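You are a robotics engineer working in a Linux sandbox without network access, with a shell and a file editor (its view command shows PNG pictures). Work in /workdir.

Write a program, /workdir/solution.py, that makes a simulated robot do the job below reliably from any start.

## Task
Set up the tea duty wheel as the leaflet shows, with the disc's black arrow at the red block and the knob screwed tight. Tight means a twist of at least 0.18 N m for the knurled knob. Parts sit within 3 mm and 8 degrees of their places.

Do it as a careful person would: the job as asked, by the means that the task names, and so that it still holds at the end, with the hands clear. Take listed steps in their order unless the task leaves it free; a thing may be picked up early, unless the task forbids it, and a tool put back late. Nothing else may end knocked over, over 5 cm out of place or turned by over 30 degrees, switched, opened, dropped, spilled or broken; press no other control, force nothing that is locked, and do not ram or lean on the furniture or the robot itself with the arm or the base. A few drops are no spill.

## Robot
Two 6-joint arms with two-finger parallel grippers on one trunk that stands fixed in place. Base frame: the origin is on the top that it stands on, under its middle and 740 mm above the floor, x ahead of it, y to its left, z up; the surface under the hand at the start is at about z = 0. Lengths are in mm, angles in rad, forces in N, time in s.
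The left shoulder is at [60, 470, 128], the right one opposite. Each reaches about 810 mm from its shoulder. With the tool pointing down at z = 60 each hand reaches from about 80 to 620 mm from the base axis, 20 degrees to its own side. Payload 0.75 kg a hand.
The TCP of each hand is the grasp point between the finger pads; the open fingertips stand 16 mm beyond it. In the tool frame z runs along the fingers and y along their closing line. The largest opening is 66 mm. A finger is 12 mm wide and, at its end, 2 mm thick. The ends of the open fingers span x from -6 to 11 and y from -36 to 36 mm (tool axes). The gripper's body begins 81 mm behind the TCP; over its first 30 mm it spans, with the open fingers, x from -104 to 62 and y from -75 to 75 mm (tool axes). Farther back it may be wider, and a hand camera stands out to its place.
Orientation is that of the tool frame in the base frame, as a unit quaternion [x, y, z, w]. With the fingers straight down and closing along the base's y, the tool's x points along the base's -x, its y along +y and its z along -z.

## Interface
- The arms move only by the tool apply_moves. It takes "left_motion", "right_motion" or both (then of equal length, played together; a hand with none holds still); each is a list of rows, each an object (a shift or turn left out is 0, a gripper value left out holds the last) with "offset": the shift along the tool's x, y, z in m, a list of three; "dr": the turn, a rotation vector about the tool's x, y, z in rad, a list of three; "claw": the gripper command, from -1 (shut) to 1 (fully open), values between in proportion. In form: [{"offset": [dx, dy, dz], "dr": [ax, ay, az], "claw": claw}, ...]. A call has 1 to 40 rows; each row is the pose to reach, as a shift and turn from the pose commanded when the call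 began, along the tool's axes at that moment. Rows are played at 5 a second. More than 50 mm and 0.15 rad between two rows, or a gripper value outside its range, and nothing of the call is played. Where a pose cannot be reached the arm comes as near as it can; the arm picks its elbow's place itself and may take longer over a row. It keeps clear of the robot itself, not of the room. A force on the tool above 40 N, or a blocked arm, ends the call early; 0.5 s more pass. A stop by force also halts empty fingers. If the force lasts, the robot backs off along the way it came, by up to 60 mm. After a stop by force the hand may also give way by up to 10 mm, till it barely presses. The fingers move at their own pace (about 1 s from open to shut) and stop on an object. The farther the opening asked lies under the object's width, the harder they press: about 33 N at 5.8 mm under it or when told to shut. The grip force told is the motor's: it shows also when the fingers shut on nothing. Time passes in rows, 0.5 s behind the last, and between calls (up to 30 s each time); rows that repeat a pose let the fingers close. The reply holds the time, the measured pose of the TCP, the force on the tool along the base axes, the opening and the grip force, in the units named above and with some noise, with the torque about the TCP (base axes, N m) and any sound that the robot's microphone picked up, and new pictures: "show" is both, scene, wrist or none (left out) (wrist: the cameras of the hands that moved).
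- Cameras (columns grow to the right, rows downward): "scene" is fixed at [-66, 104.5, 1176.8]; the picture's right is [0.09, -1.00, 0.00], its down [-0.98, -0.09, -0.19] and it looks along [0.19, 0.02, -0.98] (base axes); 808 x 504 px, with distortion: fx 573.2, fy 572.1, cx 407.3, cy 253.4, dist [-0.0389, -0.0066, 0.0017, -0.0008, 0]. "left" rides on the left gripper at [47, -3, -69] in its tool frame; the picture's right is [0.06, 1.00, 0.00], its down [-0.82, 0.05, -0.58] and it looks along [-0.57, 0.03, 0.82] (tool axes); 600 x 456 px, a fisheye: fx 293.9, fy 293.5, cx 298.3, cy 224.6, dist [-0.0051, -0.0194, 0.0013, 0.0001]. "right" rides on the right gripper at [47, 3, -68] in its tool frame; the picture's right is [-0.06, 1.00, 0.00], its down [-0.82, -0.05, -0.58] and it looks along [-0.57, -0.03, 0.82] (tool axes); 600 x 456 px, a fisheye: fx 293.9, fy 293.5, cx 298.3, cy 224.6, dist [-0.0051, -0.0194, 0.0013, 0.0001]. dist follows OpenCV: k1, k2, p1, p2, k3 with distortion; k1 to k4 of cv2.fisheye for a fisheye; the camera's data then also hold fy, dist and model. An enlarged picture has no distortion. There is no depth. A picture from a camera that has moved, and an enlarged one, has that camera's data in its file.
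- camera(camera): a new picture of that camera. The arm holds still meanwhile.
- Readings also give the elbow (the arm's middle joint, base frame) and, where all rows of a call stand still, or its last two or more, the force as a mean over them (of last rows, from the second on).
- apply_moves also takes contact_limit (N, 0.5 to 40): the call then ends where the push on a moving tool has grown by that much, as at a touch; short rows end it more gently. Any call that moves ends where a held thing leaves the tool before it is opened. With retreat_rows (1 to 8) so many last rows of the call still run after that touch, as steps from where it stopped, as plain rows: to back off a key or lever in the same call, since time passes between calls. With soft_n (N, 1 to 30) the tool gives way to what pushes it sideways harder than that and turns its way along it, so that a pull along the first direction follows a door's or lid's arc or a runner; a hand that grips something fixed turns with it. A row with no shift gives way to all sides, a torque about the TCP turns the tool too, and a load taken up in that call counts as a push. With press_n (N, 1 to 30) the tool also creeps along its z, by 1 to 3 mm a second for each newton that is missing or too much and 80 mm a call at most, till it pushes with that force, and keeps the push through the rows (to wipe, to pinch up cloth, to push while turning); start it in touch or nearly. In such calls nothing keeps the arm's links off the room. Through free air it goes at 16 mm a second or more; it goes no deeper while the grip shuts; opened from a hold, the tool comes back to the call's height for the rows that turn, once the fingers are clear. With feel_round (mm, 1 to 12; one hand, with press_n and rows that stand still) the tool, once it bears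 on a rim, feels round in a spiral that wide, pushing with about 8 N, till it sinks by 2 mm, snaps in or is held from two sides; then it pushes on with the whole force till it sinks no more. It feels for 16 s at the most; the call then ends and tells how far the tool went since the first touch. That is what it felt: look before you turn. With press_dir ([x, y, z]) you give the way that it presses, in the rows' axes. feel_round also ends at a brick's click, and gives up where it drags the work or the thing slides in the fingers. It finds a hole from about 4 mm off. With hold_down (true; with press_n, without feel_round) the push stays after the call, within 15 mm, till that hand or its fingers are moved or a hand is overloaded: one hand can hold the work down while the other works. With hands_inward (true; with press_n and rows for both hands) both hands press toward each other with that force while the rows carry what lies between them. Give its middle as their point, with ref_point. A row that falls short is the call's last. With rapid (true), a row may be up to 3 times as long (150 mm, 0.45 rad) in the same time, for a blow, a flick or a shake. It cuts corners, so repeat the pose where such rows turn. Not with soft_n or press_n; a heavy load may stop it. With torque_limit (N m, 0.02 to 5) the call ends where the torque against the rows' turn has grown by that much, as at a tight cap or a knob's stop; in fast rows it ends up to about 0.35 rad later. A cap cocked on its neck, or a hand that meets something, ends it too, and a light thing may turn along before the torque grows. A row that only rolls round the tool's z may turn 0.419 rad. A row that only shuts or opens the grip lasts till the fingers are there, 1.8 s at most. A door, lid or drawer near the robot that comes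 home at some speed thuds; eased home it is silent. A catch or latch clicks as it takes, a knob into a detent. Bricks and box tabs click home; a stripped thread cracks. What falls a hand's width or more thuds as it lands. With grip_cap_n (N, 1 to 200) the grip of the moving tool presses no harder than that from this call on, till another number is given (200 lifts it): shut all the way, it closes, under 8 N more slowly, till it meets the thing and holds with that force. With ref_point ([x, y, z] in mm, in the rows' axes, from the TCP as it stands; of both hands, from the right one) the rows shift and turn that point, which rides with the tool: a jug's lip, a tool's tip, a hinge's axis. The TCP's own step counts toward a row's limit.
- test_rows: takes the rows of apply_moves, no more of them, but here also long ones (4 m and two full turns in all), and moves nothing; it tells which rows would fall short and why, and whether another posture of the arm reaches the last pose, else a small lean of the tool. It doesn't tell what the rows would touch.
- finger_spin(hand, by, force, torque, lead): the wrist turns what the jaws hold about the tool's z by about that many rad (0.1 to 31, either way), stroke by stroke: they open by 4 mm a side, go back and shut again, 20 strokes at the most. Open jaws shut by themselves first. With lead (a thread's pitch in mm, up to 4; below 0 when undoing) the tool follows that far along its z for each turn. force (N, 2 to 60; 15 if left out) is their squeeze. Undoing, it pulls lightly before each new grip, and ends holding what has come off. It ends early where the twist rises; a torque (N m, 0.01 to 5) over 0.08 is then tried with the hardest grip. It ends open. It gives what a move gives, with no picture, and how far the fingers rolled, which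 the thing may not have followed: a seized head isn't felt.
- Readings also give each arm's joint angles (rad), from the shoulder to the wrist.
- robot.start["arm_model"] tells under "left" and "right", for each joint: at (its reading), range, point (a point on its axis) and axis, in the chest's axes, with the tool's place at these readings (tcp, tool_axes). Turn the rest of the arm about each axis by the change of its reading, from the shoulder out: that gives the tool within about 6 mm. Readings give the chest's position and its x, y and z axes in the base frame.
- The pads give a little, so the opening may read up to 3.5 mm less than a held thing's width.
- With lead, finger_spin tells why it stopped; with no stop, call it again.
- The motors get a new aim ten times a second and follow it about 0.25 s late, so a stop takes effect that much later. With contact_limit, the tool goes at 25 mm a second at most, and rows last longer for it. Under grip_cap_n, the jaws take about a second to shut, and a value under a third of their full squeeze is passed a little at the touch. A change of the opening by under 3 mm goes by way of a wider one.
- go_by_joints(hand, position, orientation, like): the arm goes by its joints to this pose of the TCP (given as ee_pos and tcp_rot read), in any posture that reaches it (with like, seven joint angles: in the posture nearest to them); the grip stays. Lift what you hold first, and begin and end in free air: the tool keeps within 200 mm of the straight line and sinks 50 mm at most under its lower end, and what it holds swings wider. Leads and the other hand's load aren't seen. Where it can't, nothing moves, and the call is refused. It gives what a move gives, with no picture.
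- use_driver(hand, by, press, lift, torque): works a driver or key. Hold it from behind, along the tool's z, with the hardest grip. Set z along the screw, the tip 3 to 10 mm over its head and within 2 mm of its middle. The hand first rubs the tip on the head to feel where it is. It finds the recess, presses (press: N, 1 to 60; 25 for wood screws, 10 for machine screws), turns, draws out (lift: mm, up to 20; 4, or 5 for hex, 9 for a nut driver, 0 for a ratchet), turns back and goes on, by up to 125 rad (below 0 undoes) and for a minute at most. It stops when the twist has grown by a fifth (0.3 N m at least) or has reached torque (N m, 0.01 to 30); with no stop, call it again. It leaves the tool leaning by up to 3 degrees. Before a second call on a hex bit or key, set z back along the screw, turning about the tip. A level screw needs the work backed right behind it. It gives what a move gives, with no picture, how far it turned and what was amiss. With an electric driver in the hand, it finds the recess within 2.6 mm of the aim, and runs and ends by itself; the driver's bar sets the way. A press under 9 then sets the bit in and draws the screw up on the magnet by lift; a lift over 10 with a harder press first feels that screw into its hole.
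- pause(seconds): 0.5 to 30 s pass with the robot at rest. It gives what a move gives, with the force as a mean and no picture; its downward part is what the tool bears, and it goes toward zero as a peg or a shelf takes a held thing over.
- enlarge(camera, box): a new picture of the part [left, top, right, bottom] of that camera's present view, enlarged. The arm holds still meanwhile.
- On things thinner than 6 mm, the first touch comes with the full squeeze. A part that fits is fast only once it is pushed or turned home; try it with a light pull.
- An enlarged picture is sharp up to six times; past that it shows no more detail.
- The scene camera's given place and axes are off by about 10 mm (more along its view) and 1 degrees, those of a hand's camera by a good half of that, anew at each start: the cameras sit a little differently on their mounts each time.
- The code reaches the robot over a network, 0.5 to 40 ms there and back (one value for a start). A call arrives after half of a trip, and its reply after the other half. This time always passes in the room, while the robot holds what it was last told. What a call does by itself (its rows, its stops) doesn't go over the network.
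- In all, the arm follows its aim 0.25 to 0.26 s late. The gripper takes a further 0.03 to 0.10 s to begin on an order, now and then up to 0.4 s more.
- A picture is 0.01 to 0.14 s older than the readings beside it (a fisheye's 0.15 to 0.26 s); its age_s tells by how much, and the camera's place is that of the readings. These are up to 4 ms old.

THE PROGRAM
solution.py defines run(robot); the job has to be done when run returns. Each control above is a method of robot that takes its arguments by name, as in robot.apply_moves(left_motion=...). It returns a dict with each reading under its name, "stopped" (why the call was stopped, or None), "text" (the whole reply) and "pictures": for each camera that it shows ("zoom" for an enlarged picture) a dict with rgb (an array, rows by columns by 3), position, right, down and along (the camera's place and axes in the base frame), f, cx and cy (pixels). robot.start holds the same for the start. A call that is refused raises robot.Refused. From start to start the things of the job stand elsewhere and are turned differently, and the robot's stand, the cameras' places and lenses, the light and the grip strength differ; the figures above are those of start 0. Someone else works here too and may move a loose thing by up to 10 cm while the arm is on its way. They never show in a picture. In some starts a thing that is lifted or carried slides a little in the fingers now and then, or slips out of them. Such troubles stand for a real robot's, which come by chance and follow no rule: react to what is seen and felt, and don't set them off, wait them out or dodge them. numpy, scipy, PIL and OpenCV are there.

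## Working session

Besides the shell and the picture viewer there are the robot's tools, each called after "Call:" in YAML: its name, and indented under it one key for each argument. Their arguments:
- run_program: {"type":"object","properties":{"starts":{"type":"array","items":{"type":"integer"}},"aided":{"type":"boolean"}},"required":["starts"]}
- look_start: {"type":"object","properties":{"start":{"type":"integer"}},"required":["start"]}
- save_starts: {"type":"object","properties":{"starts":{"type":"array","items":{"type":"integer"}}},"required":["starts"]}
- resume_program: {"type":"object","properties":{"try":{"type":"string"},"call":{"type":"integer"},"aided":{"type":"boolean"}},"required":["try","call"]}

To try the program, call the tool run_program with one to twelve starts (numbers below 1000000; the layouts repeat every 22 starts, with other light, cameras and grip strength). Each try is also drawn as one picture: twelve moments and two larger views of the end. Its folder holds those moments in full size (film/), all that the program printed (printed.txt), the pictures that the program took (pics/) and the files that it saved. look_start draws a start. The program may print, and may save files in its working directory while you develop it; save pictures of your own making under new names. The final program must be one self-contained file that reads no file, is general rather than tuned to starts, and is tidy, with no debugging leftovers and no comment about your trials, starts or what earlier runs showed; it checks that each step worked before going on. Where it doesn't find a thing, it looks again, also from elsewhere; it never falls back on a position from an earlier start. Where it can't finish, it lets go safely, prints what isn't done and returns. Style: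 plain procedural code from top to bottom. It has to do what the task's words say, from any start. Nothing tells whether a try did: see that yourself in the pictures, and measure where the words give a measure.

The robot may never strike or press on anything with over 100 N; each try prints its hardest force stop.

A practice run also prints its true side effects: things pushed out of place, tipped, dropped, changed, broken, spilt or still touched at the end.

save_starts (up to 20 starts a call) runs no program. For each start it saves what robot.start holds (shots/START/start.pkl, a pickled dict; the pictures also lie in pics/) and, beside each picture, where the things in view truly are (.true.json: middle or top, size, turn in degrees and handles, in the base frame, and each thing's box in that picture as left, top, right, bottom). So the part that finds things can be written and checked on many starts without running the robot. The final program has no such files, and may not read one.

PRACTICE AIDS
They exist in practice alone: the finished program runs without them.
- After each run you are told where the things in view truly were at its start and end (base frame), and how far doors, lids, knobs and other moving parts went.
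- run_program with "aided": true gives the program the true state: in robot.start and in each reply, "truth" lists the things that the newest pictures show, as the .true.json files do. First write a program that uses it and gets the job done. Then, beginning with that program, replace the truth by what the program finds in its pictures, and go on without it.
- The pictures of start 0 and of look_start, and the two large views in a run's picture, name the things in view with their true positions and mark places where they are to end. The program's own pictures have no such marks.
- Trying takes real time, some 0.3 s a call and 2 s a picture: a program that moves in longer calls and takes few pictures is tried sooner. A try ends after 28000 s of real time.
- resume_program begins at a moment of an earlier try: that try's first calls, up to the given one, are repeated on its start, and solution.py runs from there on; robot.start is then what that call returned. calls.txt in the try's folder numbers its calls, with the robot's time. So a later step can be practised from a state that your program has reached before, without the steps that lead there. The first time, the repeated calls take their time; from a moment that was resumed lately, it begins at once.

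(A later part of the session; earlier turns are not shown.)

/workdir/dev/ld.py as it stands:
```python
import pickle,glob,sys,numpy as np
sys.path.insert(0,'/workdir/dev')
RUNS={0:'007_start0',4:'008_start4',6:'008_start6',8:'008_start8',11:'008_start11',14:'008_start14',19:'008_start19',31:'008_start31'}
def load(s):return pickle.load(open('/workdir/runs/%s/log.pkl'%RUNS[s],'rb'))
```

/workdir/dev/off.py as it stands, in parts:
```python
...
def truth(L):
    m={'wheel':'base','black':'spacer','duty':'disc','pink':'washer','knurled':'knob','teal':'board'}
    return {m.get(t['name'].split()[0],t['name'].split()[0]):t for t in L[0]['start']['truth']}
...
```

```bash
cd /workdir; cat src/d_find.py; cat dev/off.py; cat py
```

```text
# ---------------------------------------------------------------- finding the parts

def has_colour(colours, name, saturation=0.0):
    """Where these chroma values have the colour of the named part."""
    hue, tolerance, least = COLOURS[name]
    off_hue = wrap(np.arctan2(colours[..., 1], colours[..., 0]) - hue * DEG)
    return (norm(colours, axis=-1) > np.maximum(least, saturation)) & (abs(off_hue) < tolerance * DEG)


def distinct(frames, name, count):
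    """The first few of these poses that put the part's body in clearly different places."""
    chosen, bodies = [], []
    for frame in frames:
        body = transform(frame, body_points(name))
        if all(norm(body[:, None] - other, axis=2).min(1).max() > 4 for other in bodies) and len(chosen) < count:
            chosen.append(frame)
            bodies.append(body)
    return chosen


def lettering(views, name, frame):
    """The share of a block's top face that is not in its colour; None if no view shows that face."""
    grid = np.array([[x, y, BLOCK_HEIGHT / 2] for x, y in product(np.linspace(-14, 14, 20), np.linspace(-8, 8, 12))])
    facing = [unit(view.camera[:3, 3] - transform(frame, grid).mean(0)) @ frame[:3, 2] for view in views]
    view = views[np.argmax(facing)]
    pixels = project(view, transform(frame, grid))
    seen = sample(view.free, pixels) > 0
    if max(facing) < 0.08 or seen.mean() < 0.5:
        return None
    values = sample(view.image, pixels)[seen]
    return np.mean(norm(values - np.median(values, 0), axis=1) > 0.6)


def label_side_out(views, name, frame):
    """A block's outline fits either way up; this is the way with the label on its top face."""
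    flipped = frame @ turn(Y * np.pi)
    if frame[2, 2] < flipped[2, 2]:
        frame, flipped = flipped, frame
    top, bottom = lettering(views, name, frame), lettering(views, name, flipped)
    if top is not None:
        return frame if top > 0.1 else flipped
    return flipped if bottom is not None and bottom > 0.1 else frame


def fit_part(views, name, near, extent=(12, 12, 20)):
    """The best fit of a part that lies near a point, whichever face is up; None if nothing fits well."""
    best = None
    for face in (0, 2, 4, 3) if name in POCKET_ORDER else (0,):
        up = BLOCK_NORMALS[face]
        if name in POCKET_ORDER:
            corners = BLOCK_CORNERS[BLOCK_FACES[face]]
            edges = np.vstack([edges_between(corners[k - 1], corners[k], 4, ANY_CHANGE) for k in range(4)])
        else:
            edges = face_edges(name, 20)
        frames = np.concatenate([scatter(near, extent, 15000, lean) for lean in (0, 0.5, 1.0)]) @ align(up, Z)
        for frame in distinct(hunt(views, edges, frames, (2.2, 1.5, 1.0, 0.6), up), name, 3):
            if name in POCKET_ORDER:
                frame = label_side_out(views, name, frame)
            fit = fit_pose(views, lambda eye: part_edges(name, eye), frame, (2, 1.4, 1, 0.7))
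            if best is None or fit.score > best.score:
                best = fit
        if best.share > 0.68:
            break
    return best


def looks_right(views, name, fit):
    """Whether a fit is good and has the part's colour."""
    if fit.share < 0.5:
        return False
    ring = circle(11, 0, 24) if name in POCKET_ORDER else circle(8.5, ROUND_PARTS[name][1] / 2, 24)
    colours = np.vstack([chroma(sample(view.image, project(view, transform(fit.pose, ring)))) for view in views])
    if name in COLOURS:
        return has_colour(colours, name).mean() > 0.3
    return np.median(norm(colours, axis=1)) < 0.45 and has_colour(colours, "washer").mean() < 0.3


def arrow_bearing(views, frame):
    """The angle of the disc's arrow in this frame of the disc: the one patch near the rim that is dark all over."""
    angles, spread = np.arange(360) * DEG, np.arange(-4, 4.1, 2)
    points = np.stack([circle(radius, DISC_FACE, 360) for radius in ARROW_RADIUS + spread], 1)
    total, seen = np.zeros(360), np.zeros(360)
    for view in views:
        pixels = project(view, transform(frame, points.reshape(-1, 3))).reshape(360, -1, 2)
        free, brightness = (sample(view.free, pixels) > 0).all(1), sample(view.image, pixels).mean(2)
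        if free.any():
            total += free * np.clip(np.median(brightness[free]) - brightness, 0, 0.5).mean(1)
            seen += free
    darkness = gaussian_filter1d(total / np.maximum(seen, 1), 5, mode="wrap")
    return angles[np.argmax(darkness)] if darkness.max() > 0.25 else None


# Tool position (y toward the arm's side), yaw (toward that side) and pitch in degrees.
SURVEY_VIEWS = [(350, 250, 250, 0, 10), (240, 250, 260, 0, 10), (130, 230, 260, 0, 10), (70, 210, 260, -20, 25),
                (230, 340, 260, -90, 10), (200, 130, 240, -90, 0)]
MAP_POINTS = np.stack(np.meshgrid(np.arange(-200, 560, 2.0), np.arange(-520, 520, 2.0), 13.0, indexing="ij"), -1)[:, :, 0]


def robot_bodies(world):
    """Convex outlines of the robot's post and of the arms' feet."""
    columns = [(np.zeros(3), 52, 70), (np.zeros(3), 30, 230)]
    for arm in world.arms:
        foot = arm.joint_points[0] * [1, 1, 0]
        columns += [(foot, 112, 30), (foot, 80, 200), (foot - X * 110, 70, 120)]
    return [np.vstack([circle(radius, 0), circle(radius, top)]) + middle for middle, radius, top in columns]


def top_map(views):
    """The table seen from straight above, each cell from the view that looks down on it most steeply."""
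    mosaic, steepest = np.zeros(MAP_POINTS.shape, np.float32), np.zeros(MAP_POINTS.shape[:2])
    for view in views:
        pixels = project(view, MAP_POINTS)
        steepness = unit(view.camera[:3, 3] - MAP_POINTS)[..., 2] * (sample(view.free, pixels) > 0)
        better = steepness > np.maximum(steepest, 0.6)
        mosaic[better], steepest[better] = sample(view.image, pixels)[better], steepness[better]
    return mosaic, steepest > 0


def peaks_of(evidence, least, count):
    """The places on the map where the evidence is strongest, at least 30 mm apart."""
    evidence, places = evidence.copy(), []
    while len(places) < count and evidence.max() > least:
        places.append(MAP_POINTS[np.unravel_index(np.argmax(evidence), evidence.shape)] + Z * 7)
        evidence[norm(MAP_POINTS[..., :2] - places[-1][:2], axis=2) < 30] = 0
    return places


def board_outline(mosaic, seen):
    """The corners of the teal board, counter-clockwise."""
    teal = np.uint8((norm(chroma(cv2.GaussianBlur(mosaic, (0, 0), 1)) - BOARD_CHROMA, axis=2) < 0.15) & seen)
    teal = cv2.morphologyEx(teal, cv2.MORPH_OPEN, np.ones((9, 9)))
    borders = [border for border in cv2.findContours(teal, cv2.RETR_EXTERNAL, cv2.CHAIN_APPROX_NONE)[0]
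               if cv2.contourArea(border) > 4000]
    if not borders:
        raise Setback("the work board is not to be seen")
    cells = np.vstack(borders)[:, 0]
    corners = cv2.boxPoints(cv2.minAreaRect(np.float32(MAP_POINTS[cells[:, 1], cells[:, 0], :2])))
    return cv2.convexHull(corners)[:, 0]


def likely_places(world, views, mosaic, seen):
    """For each part that is still loose, the places where it may lie, the likeliest first."""
    def distance_to(point):
        return norm(MAP_POINTS[..., :2] - point[:2], axis=2)

    def blurred(image, millimetres):
        return cv2.GaussianBlur(np.float32(image), (0, 0), millimetres / 2)

    usable = seen & (MAP_POINTS[..., 0] < world.board[:, 0].max() - 5)
    usable &= np.minimum(*(distance_to(arm.joint_points[0]) for arm in world.arms)) < 620
    for name in world.placed:
        usable &= distance_to((world.base @ seat(name))[:3, 3]) > (60 if name == "disc" else 22)
    on_base = distance_to(world.base[:3, 3]) < BASE_RADIUS + 8
    colours, places = chroma(blurred(mosaic, 1.5)), {}
    for name in COLOURS:
        patch = has_colour(colours, name, WOOD_SATURATION * on_base * (name == "orange")) & usable
        places[name] = peaks_of(blurred(patch, 7 if name == "washer" else 11), 0.15, 3)
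    rim = edges_round(DISC_RADIUS, DISC_FACE, 40, ANY_CHANGE)
    places["disc"] = [hunt(views, rim, scatter(np.array([180, 0, 16]), [300, 440, 8], 40000), (5, 3, 2))[0][:3, 3]]
    levels = np.uint8(np.clip(mosaic * 45, 0, 255))
    change = (np.float32(levels) - cv2.medianBlur(levels, 35)) / 45
    contrast = np.minimum(abs(change.mean(2)) + 2.5 * norm(chroma(change), axis=2), 1) * (norm(colours, axis=2) < 0.19)
    blobs = (blurred(contrast, 7) - blurred(contrast, 18)) * (cv2.erode(np.uint8(usable), np.ones((7, 7))) > 0)
    blobs *= np.where(on_base | (distance_to(places["disc"][0]) < DISC_RADIUS + 8), 0.3, 1)
    for name in POCKET_ORDER:
        for place in places[name][:1]:
            blobs *= distance_to(place) > 28
    places["spacer"] = peaks_of(blobs * np.clip(0.3 - blurred(change.mean(2), 6), 0.1, 1.2), 0.02, 5)
    for place in places["spacer"][:1]:
        blobs *= np.where(distance_to(place) < 22, 0.5, 1)
    places["knob"] = peaks_of(blobs, 0.03, 5)
    return places


def survey(world):
    """Look over the whole table with both hands and note where the loose parts seem to be."""
    views = []
    for arm in sorted(world.arms, key=lambda arm: arm is not world.active):
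        bring_into_play(arm)
        set_opening(arm, WIDEST_OPENING)
        for x, y, z, yaw, pitch in SURVEY_VIEWS:
            path = route(arm, hand_down([x, y * arm.sign, z], yaw * arm.sign * DEG, pitch * DEG))
            if path:
                follow(arm, path)
                views.append(without(take_view(arm), robot_bodies(world)))
    mosaic, seen = top_map(views)
    world.board = board_outline(mosaic, seen)
    world.places = likely_places(world, views, mosaic, seen)


def look_poses(arm, point):
    """Poses that point the fingers at a place from some way off, the handiest first."""
    outward = unit((point - arm.joint_points[0]) * [1, 1, 0])
    sideways, options = np.cross(Z, outward), []
    for lean, yaw in product((0, 15, -15, 30, -30, 42), np.arange(-180, 180, 30)):
        tool = shift(point) @ turn(sideways * lean * DEG) @ hand_down(Z * 78, yaw * DEG)
        if in_range(arm, tool, 0.55) and clearance(arm.world, transform(tool, hand_points(WIDEST_OPENING)), 15) > 12:
            options.append((abs(lean) / 10 + abs(joints_for(arm, tool)[5] - arm.joints[5]), len(options), tool))
    return [tool for _, _, tool in sorted(options)]


def look_at(arm, name, point):
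    """Two enlarged views of a place, from different sides."""
    views = []
    for _ in range(2):
        travel(arm, [tool for tool in look_poses(arm, point)
                     if all(norm((tool @ arm.mount - view.camera)[:3, 3]) > 70 for view in views)])
        views.append(take_closeup(arm, point, 85 if name == "disc" else 52))
    return views


def locate(world, name):
    """Go and look at a part with the nearer arm; returns that arm, the part's pose and the views."""
    for fresh in (False, True):
        if fresh:
            survey(world)
        while world.places[name]:
            place = world.places[name][0]
            arm = world.taker.get(name) or min(world.arms, key=lambda arm: norm(place - arm.joint_points[0]))
            bring_into_play(arm)
            set_opening(arm, WIDEST_OPENING)
            world.places[name] = world.places[name][1:]
            world.taker.pop(name, None)
            views = look_at(arm, name, place)
            fit = fit_part(views, name, place)
            if looks_right(views, name, fit):
                world.places[name] = [fit.pose[:3, 3]]
                return arm, fit.pose, views
            if not fresh:
                break
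    raise Setback("it is not to be found")


import sys,os,time,pickle,numpy as np,cv2
sys.path.insert(0,'/workdir/dev');sys.path.insert(0,'/workdir')
from ld import *;from mont import mont
import glob
exec(''.join(open(f).read() for f in sorted(glob.glob('/workdir/src/*.py'))))
def arms(L):
    r=SimpleNamespace(start=L[0]['start']);w=SimpleNamespace(placed=[],places={},taker={});A={h:make_arm(r,h,w) for h in('left','right')};w.arms=list(A.values());return A
def truth(L):
    m={'wheel':'base','black':'spacer','duty':'disc','pink':'washer','knurled':'knob','teal':'board'}
    return {m.get(t['name'].split()[0],t['name'].split()[0]):t for t in L[0]['start']['truth']}
def vw(arm,e):
    arm.opening=e['width'];return make_view(arm,e['pic'])
def rgb(view,mask=True):
    im=np.clip(np.exp(view.image)-8,0,255)
    if mask:im=np.where(view.free[...,None]>0,im,im*.6+[0,0,90])
    return np.ascontiguousarray(im.astype(np.uint8))
def show(fit,k=0,s=1):
    f=fit.found[k];im=cv2.resize(rgb(f.view),None,fx=s,fy=s,interpolation=cv2.INTER_CUBIC);o=sum(len(g.weight) for g in fit.found[:k])
    for p,m,v in zip(project(f.view,transform(fit.pose,f.points)),fit.matched[o:],f.visible):
        if v:cv2.circle(im,tuple(int(x) for x in (p+.5)*s),2,(0,255,0) if m else (255,0,255),-1)
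    return im
#!/bin/bash
cd /workdir; PYTHONPATH=$PYTHONPATH:/workdir/dev exec python3 "$@"
```

View /workdir/start0/pics/000_scene.png

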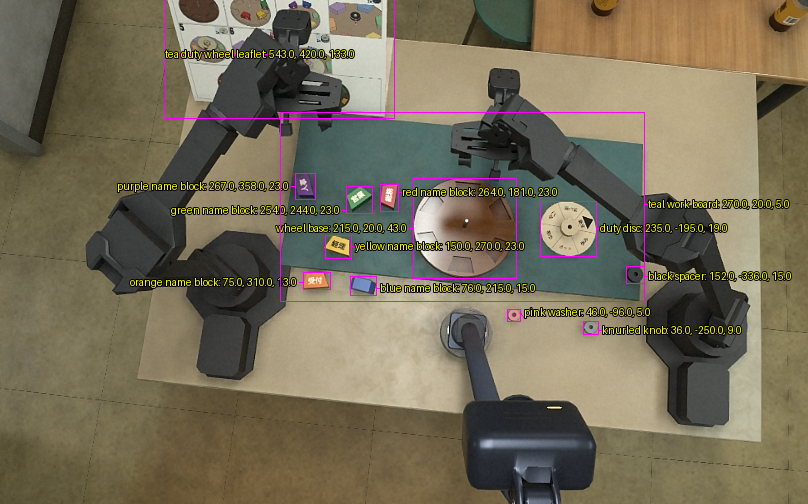

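```bash
cd /workdir; cat dev/ld.py dev/mont.py; ls runs/008_start4 runs/008_start4/pics | head -20; head -c 1500 runs/008_start4/calls.txt; cat > /tmp/a.py <<'E'
import json,glob
for s in range(20):
    f=sorted(glob.glob(f'/workdir/shots/{s}/pics/*scene.true.json'))[0]
    T=json.load(open(f))
    if isinstance(T,dict): T=T.get('things',T)
    if s==0: print(json.dumps(T)[:2500])
E
./py /tmp/a.py
```

```text
import pickle,glob,sys,numpy as np
sys.path.insert(0,'/workdir/dev')
RUNS={0:'007_start0',4:'008_start4',6:'008_start6',8:'008_start8',11:'008_start11',14:'008_start14',19:'008_start19',31:'008_start31'}
def load(s):return pickle.load(open('/workdir/runs/%s/log.pkl'%RUNS[s],'rb'))
import sys,numpy as np
from PIL import Image, ImageDraw
def mont(ims,cols,out,scale=1,labels=None):
    ims=[Image.fromarray(i) if isinstance(i,np.ndarray) else (Image.open(i) if isinstance(i,str) else i) for i in ims]
    w=int(max(i.width for i in ims)*scale);h=int(max(i.height for i in ims)*scale)
    W=Image.new('RGB',(w*cols,h*((len(ims)+cols-1)//cols)))
    for k,i in enumerate(ims):
        i=i.convert('RGB').resize((int(i.width*scale),int(i.height*scale)),Image.LANCZOS)
        if labels: ImageDraw.Draw(i).text((3,3),str(labels[k]),fill=(255,255,0))
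        W.paste(i,((k%cols)*w,(k//cols)*h))
    W.save(out)
if __name__=='__main__':
    mont(sys.argv[4:],int(sys.argv[1]),sys.argv[3],float(sys.argv[2]),[s.split('/')[-1] for s in sys.argv[4:]])
runs/008_start4:
calls.txt
film
film.png
log.pkl
pics
printed.txt
solution.py

runs/008_start4/pics:
000_left.json
000_left.png
000_right.json
000_right.png
000_scene.json
000_scene.png
003_left.json
003_left.png
006_left.json
006_left.png
1 3.0 s apply_moves
2 4.3 s apply_moves
3 4.3 s camera
4 5.9 s apply_moves
5 5.9 s camera
6 7.4 s apply_moves
7 7.4 s camera
8 10.0 s apply_moves
9 10.0 s camera
10 13.4 s apply_moves
11 13.4 s camera
12 17.9 s apply_moves
13 18.7 s apply_moves
14 18.7 s camera
15 21.4 s apply_moves
16 21.5 s camera
17 24.6 s apply_moves
18 24.6 s camera
19 26.4 s apply_moves
20 26.4 s camera
21 28.6 s apply_moves
22 28.6 s camera
23 31.9 s apply_moves
24 31.9 s camera
25 35.3 s apply_moves
26 35.3 s camera
27 36.9 s apply_moves
28 36.9 s camera
29 36.9 s enlarge
30 39.4 s apply_moves
31 41.4 s apply_moves
32 41.4 s camera
33 42.9 s apply_moves
34 42.9 s camera
35 44.5 s apply_moves
36 44.5 s camera
37 44.5 s enlarge
38 44.5 s test_rows
39 47.7 s apply_moves
40 47.7 s camera
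41 49.0 s apply_moves
42 49.0 s camera
43 49.1 s enlarge
44 50.0 s apply_moves
45 50.0 s test_rows
46 51.7 s apply_moves
47 51.8 s camera
48 53.1 s apply_moves
49 53.1 s camera
50 53.1 s enlarge
51 54.1 s apply_moves
52 54.1 s test_rows
53 56.2 s apply_moves
54 56.2 s camera
55 57.6 s apply_moves
56 57.6 s camera
57 57.6 s enlarge
58 58.6 s apply_moves
59 58.6 s test_rows
60 60.9 s apply_moves
61 60.9 s camera
62 62.3 s apply_moves
63 62.3 s camera
64 62.3 s enlarge
65 63.3 s apply_moves
66 63.3 s test_rows
67 65.8 s apply_moves
68 65.9 s camera
69 67.2 s apply_moves
70 67.2 s camera
71 67.2 s enlarge
72 68.2 s apply_moves
73 68.2 s test_rows
74 70.1 s apply_moves
75 70.2 s camera
76 71.5 s apply_moves
77 71.5 s camera
78[{"name": "wheel base", "centre": [215.0, 20.0, 43.0], "size": [210.0, 210.0, 65.0], "yaw": -90.0, "tilt": 0, "foot_top_z": [10.0, 75.0], "box": [413, 178, 516, 278]}, {"name": "red name block", "centre": [264.0, 181.0, 23.0], "size": [52.0, 30.0, 25.0], "yaw": -3.0, "tilt": 0, "foot_top_z": [10.0, 35.0], "box": [380, 184, 398, 211]}, {"name": "yellow name block", "centre": [150.0, 270.0, 23.0], "size": [52.0, 30.0, 25.0], "yaw": -102.0, "tilt": 0, "foot_top_z": [10.0, 35.0], "box": [325, 235, 351, 258]}, {"name": "green name block", "centre": [254.0, 244.0, 23.0], "size": [52.0, 30.0, 25.0], "yaw": -48.0, "tilt": 0, "foot_top_z": [10.0, 35.0], "box": [346, 186, 372, 213]}, {"name": "blue name block", "centre": [76.0, 215.0, 15.0], "size": [52.0, 30.0, 25.0], "yaw": -99.0, "tilt": 90, "foot_top_z": [0.0, 30.0], "box": [350, 276, 376, 295]}, {"name": "purple name block", "centre": [267.0, 358.0, 23.0], "size": [52.0, 30.0, 25.0], "yaw": 21.0, "tilt": 0, "foot_top_z": [10.0, 35.0], "box": [295, 173, 315, 199]}, {"name": "orange name block", "centre": [75.0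, 310.0, 13.0], "size": [52.0, 30.0, 25.0], "yaw": -80.0, "tilt": 0, "foot_top_z": [0.0, 25.0], "box": [303, 272, 330, 289]}, {"name": "black spacer", "centre": [152.0, -336.0, 15.0], "size": [32.0, 32.0, 10.0], "yaw": 64.0, "tilt": 0, "foot_top_z": [10.0, 20.0], "box": [626, 266, 644, 283]}, {"name": "duty disc", "centre": [235.0, -195.0, 19.0], "size": [116.0, 116.0, 18.0], "yaw": 25.0, "tilt": 0, "foot_top_z": [10.0, 28.0], "box": [540, 201, 596, 256]}, {"name": "pink washer", "centre": [46.0, -96.0, 5.0], "size": [24.0, 23.0, 9.0], "yaw": -94.0, "tilt": 0, "foot_top_z": [0.0, 9.0], "box": [507, 309, 520, 321]}, {"name": "knurled knob", "centre": [36.0, -250.0, 9.0], "size": [26.0, 25.0, 17.0], "yaw": 178.0, "tilt": 0, "foot_top_z": [0.0, 17.0], "box": [583, 321, 598, 334]}, {"name": "teal work board", "centre": [270.0, 20.0, 5.0], "size": [740.0, 340.0, 10.0], "yaw": -90.0, "tilt": 0, "foot_top_z": [0.0, 10.0], "box": [280, 112, 644, 301]}, {"name": "tea duty wheel leaflet", "centre": [543.0, 420.0, 133.0], "size": [420.0, 193.0, 265.0], "yaw": -90.0, "tilt": 0, "foot_top_z": [0.0, 265.0], "box": [165, -7, 394, 118]}]
```

```bash
cd /workdir; cat > /tmp/a.py <<'E'
import json,glob,pickle
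m={'wheel':'base','black':'spacer','duty':'disc','pink':'washer','knurled':'knob','teal':'board'}
ALL={}
for s in range(20):
    D={}
    for f in sorted(glob.glob(f'/workdir/shots/{s}/pics/*.true.json')):
        for t in json.load(open(f)):
            D[m.get(t['name'].split()[0],t['name'].split()[0])]=t
    ALL[s]=D
    print(s,' '.join(f"{k[:3]}({t['centre'][0]:.0f},{t['centre'][1]:.0f}{',y%.0f'%t['yaw'] if k=='base' or t['tilt']>3 else ''}{',T%.0f'%t['tilt'] if t['tilt']>3 else ''})" for k,t in D.items() if k not in('tea','board')))
pickle.dump(ALL,open('/workdir/dev/truth.pkl','wb'))
E
./py /tmp/a.py
```

```text
Traceback (most recent call last):
  File "/tmp/a.py", line 8, in <module>
    D[m.get(t['name'].split()[0],t['name'].split()[0])]=t
            ~^^^^^^^^
TypeError: string indices must be integers, not 'str'
```

```bash
cd /workdir; sed -i "s/for t in json.load(open(f)):/T=json.load(open(f))\n        for t in (T['things'] if isinstance(T,dict) else T):/" /tmp/a.py; ./py /tmp/a.py || head -c 600 shots/0/pics/000_scene.true.json
```

```text
0 bas(215,20,y-90) red(264,181) yel(150,270) gre(254,244) blu(76,215,y-99,T90) pur(267,358) ora(75,310) spa(152,-336) dis(235,-195) was(46,-96) kno(36,-250)
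1 bas(190,24,y-178) red(261,233) yel(152,282) gre(318,307) blu(170,182) pur(302,380) ora(217,396,y-155,T25) spa(38,-143) dis(235,-195) was(109,-248) kno(215,-300)
2 bas(215,20,y-90) red(230,185) yel(180,255) gre(303,209) blu(132,170) pur(320,386) ora(156,335) spa(10,-169) dis(250,-210) was(64,-89) kno(142,-323)
3 bas(202,27,y97) red(230,185) yel(174,275) gre(284,212) blu(150,185) pur(313,301) ora(177,385) spa(-15,-148) dis(254,-184) was(18,-75) kno(185,-309)
4 bas(223,19,y100) red(330,185) yel(230,290) gre(377,281) blu(158,220) pur(367,370) ora(202,350) spa(251,-334) dis(346,-217) was(201,-300) kno(240,-280)
5 bas(215,20,y-90) red(175,281) yel(71,318) gre(245,324) blu(80,244,y164,T16) pur(272,408) ora(150,353) spa(1,-124) dis(165,-169) was(266,-301) kno(68,-233)
6 bas(215,20,y-90) red(230,185) yel(171,249) gre(324,249) blu(108,177) pur(311,368) ora(123,346) spa(104,-339) dis(252,-264) was(38,-176) kno(88,-289,y-32,T46)
7 bas(202,-17,y2) red(244,168) yel(212,267) gre(319,274) blu(172,203) pur(309,366) ora(180,403,y-128,T16) spa(33,-168) dis(255,-227) was(117,-170) kno(127,-301)
8 bas(215,20,y-90) red(213,209) yel(150,270) gre(230,270) blu(85,196,y-48,T15) pur(170,359) ora(58,287) spa(21,-310) dis(235,-195) was(-30,-78) kno(124,-347)
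9 bas(190,-18,y-90) red(176,132) yel(137,209) gre(275,194) blu(125,147) pur(240,317) ora(106,345) spa(-33,166) dis(243,-292) was(100,-313) kno(116,-358)
10 bas(215,20,y-90) red(194,193) yel(61,208) gre(230,270) blu(51,125) pur(166,339) ora(49,291) spa(-65,-117) dis(249,-213) was(149,-221) kno(117,-337)
11 bas(215,20,y-90) red(230,185) yel(138,291) gre(287,208) blu(66,162) pur(209,398,y-152,T21) ora(80,310,y-102,T22) spa(95,-133,y-160,T33) dis(274,-194) was(-31,-208) kno(187,-308)
12 bas(215,20,y-90) red(235,204) yel(169,313) gre(262,279) blu(47,190) pur(248,377) ora(81,346,y105,T18) spa(59,-251) dis(274,-202) was(65,-143) kno(139,-345)
13 bas(203,35,y-90) red(241,184) yel(169,284) gre(321,320) blu(121,194) pur(191,399) ora(90,351) spa(102,-287) dis(254,-168) was(141,-375) kno(196,-306)
14 bas(215,20,y-90) red(259,155) yel(83,204,y104,T19) gre(254,258) blu(150,185) pur(202,381) ora(161,310) spa(-47,-191) dis(259,-265) was(222,-142) kno(90,-311,y-156,T51)
15 bas(215,20,y-90) red(230,185) yel(129,244) gre(269,293) blu(52,212) pur(166,313) ora(67,316) spa(19,-163) dis(226,-243) was(161,-344) kno(65,-322)
16 bas(215,20,y-90) red(230,185) yel(53,273) gre(230,270) blu(121,174) pur(234,402,y-18,T23) ora(145,315) spa(67,-293) dis(241,-224) was(101,-211) kno(211,-333)
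17 bas(215,20,y-90) red(231,172) yel(139,241) gre(230,270) blu(44,216) pur(334,295) ora(188,366) spa(241,-319) dis(235,-195) was(128,-159) kno(36,-251)
18 bas(215,20,y-90) red(261,233) yel(162,281) gre(306,280) blu(163,169) pur(303,387) ora(150,353) spa(134,-339) dis(235,-195) was(47,-121) kno(36,-266)
19 bas(215,20,y-90) red(274,228) yel(76,246) gre(169,267) blu(86,174,y75,T35) pur(144,362) ora(78,321) spa(4,-162) dis(235,-195) was(235,-322) kno(146,-328)
```

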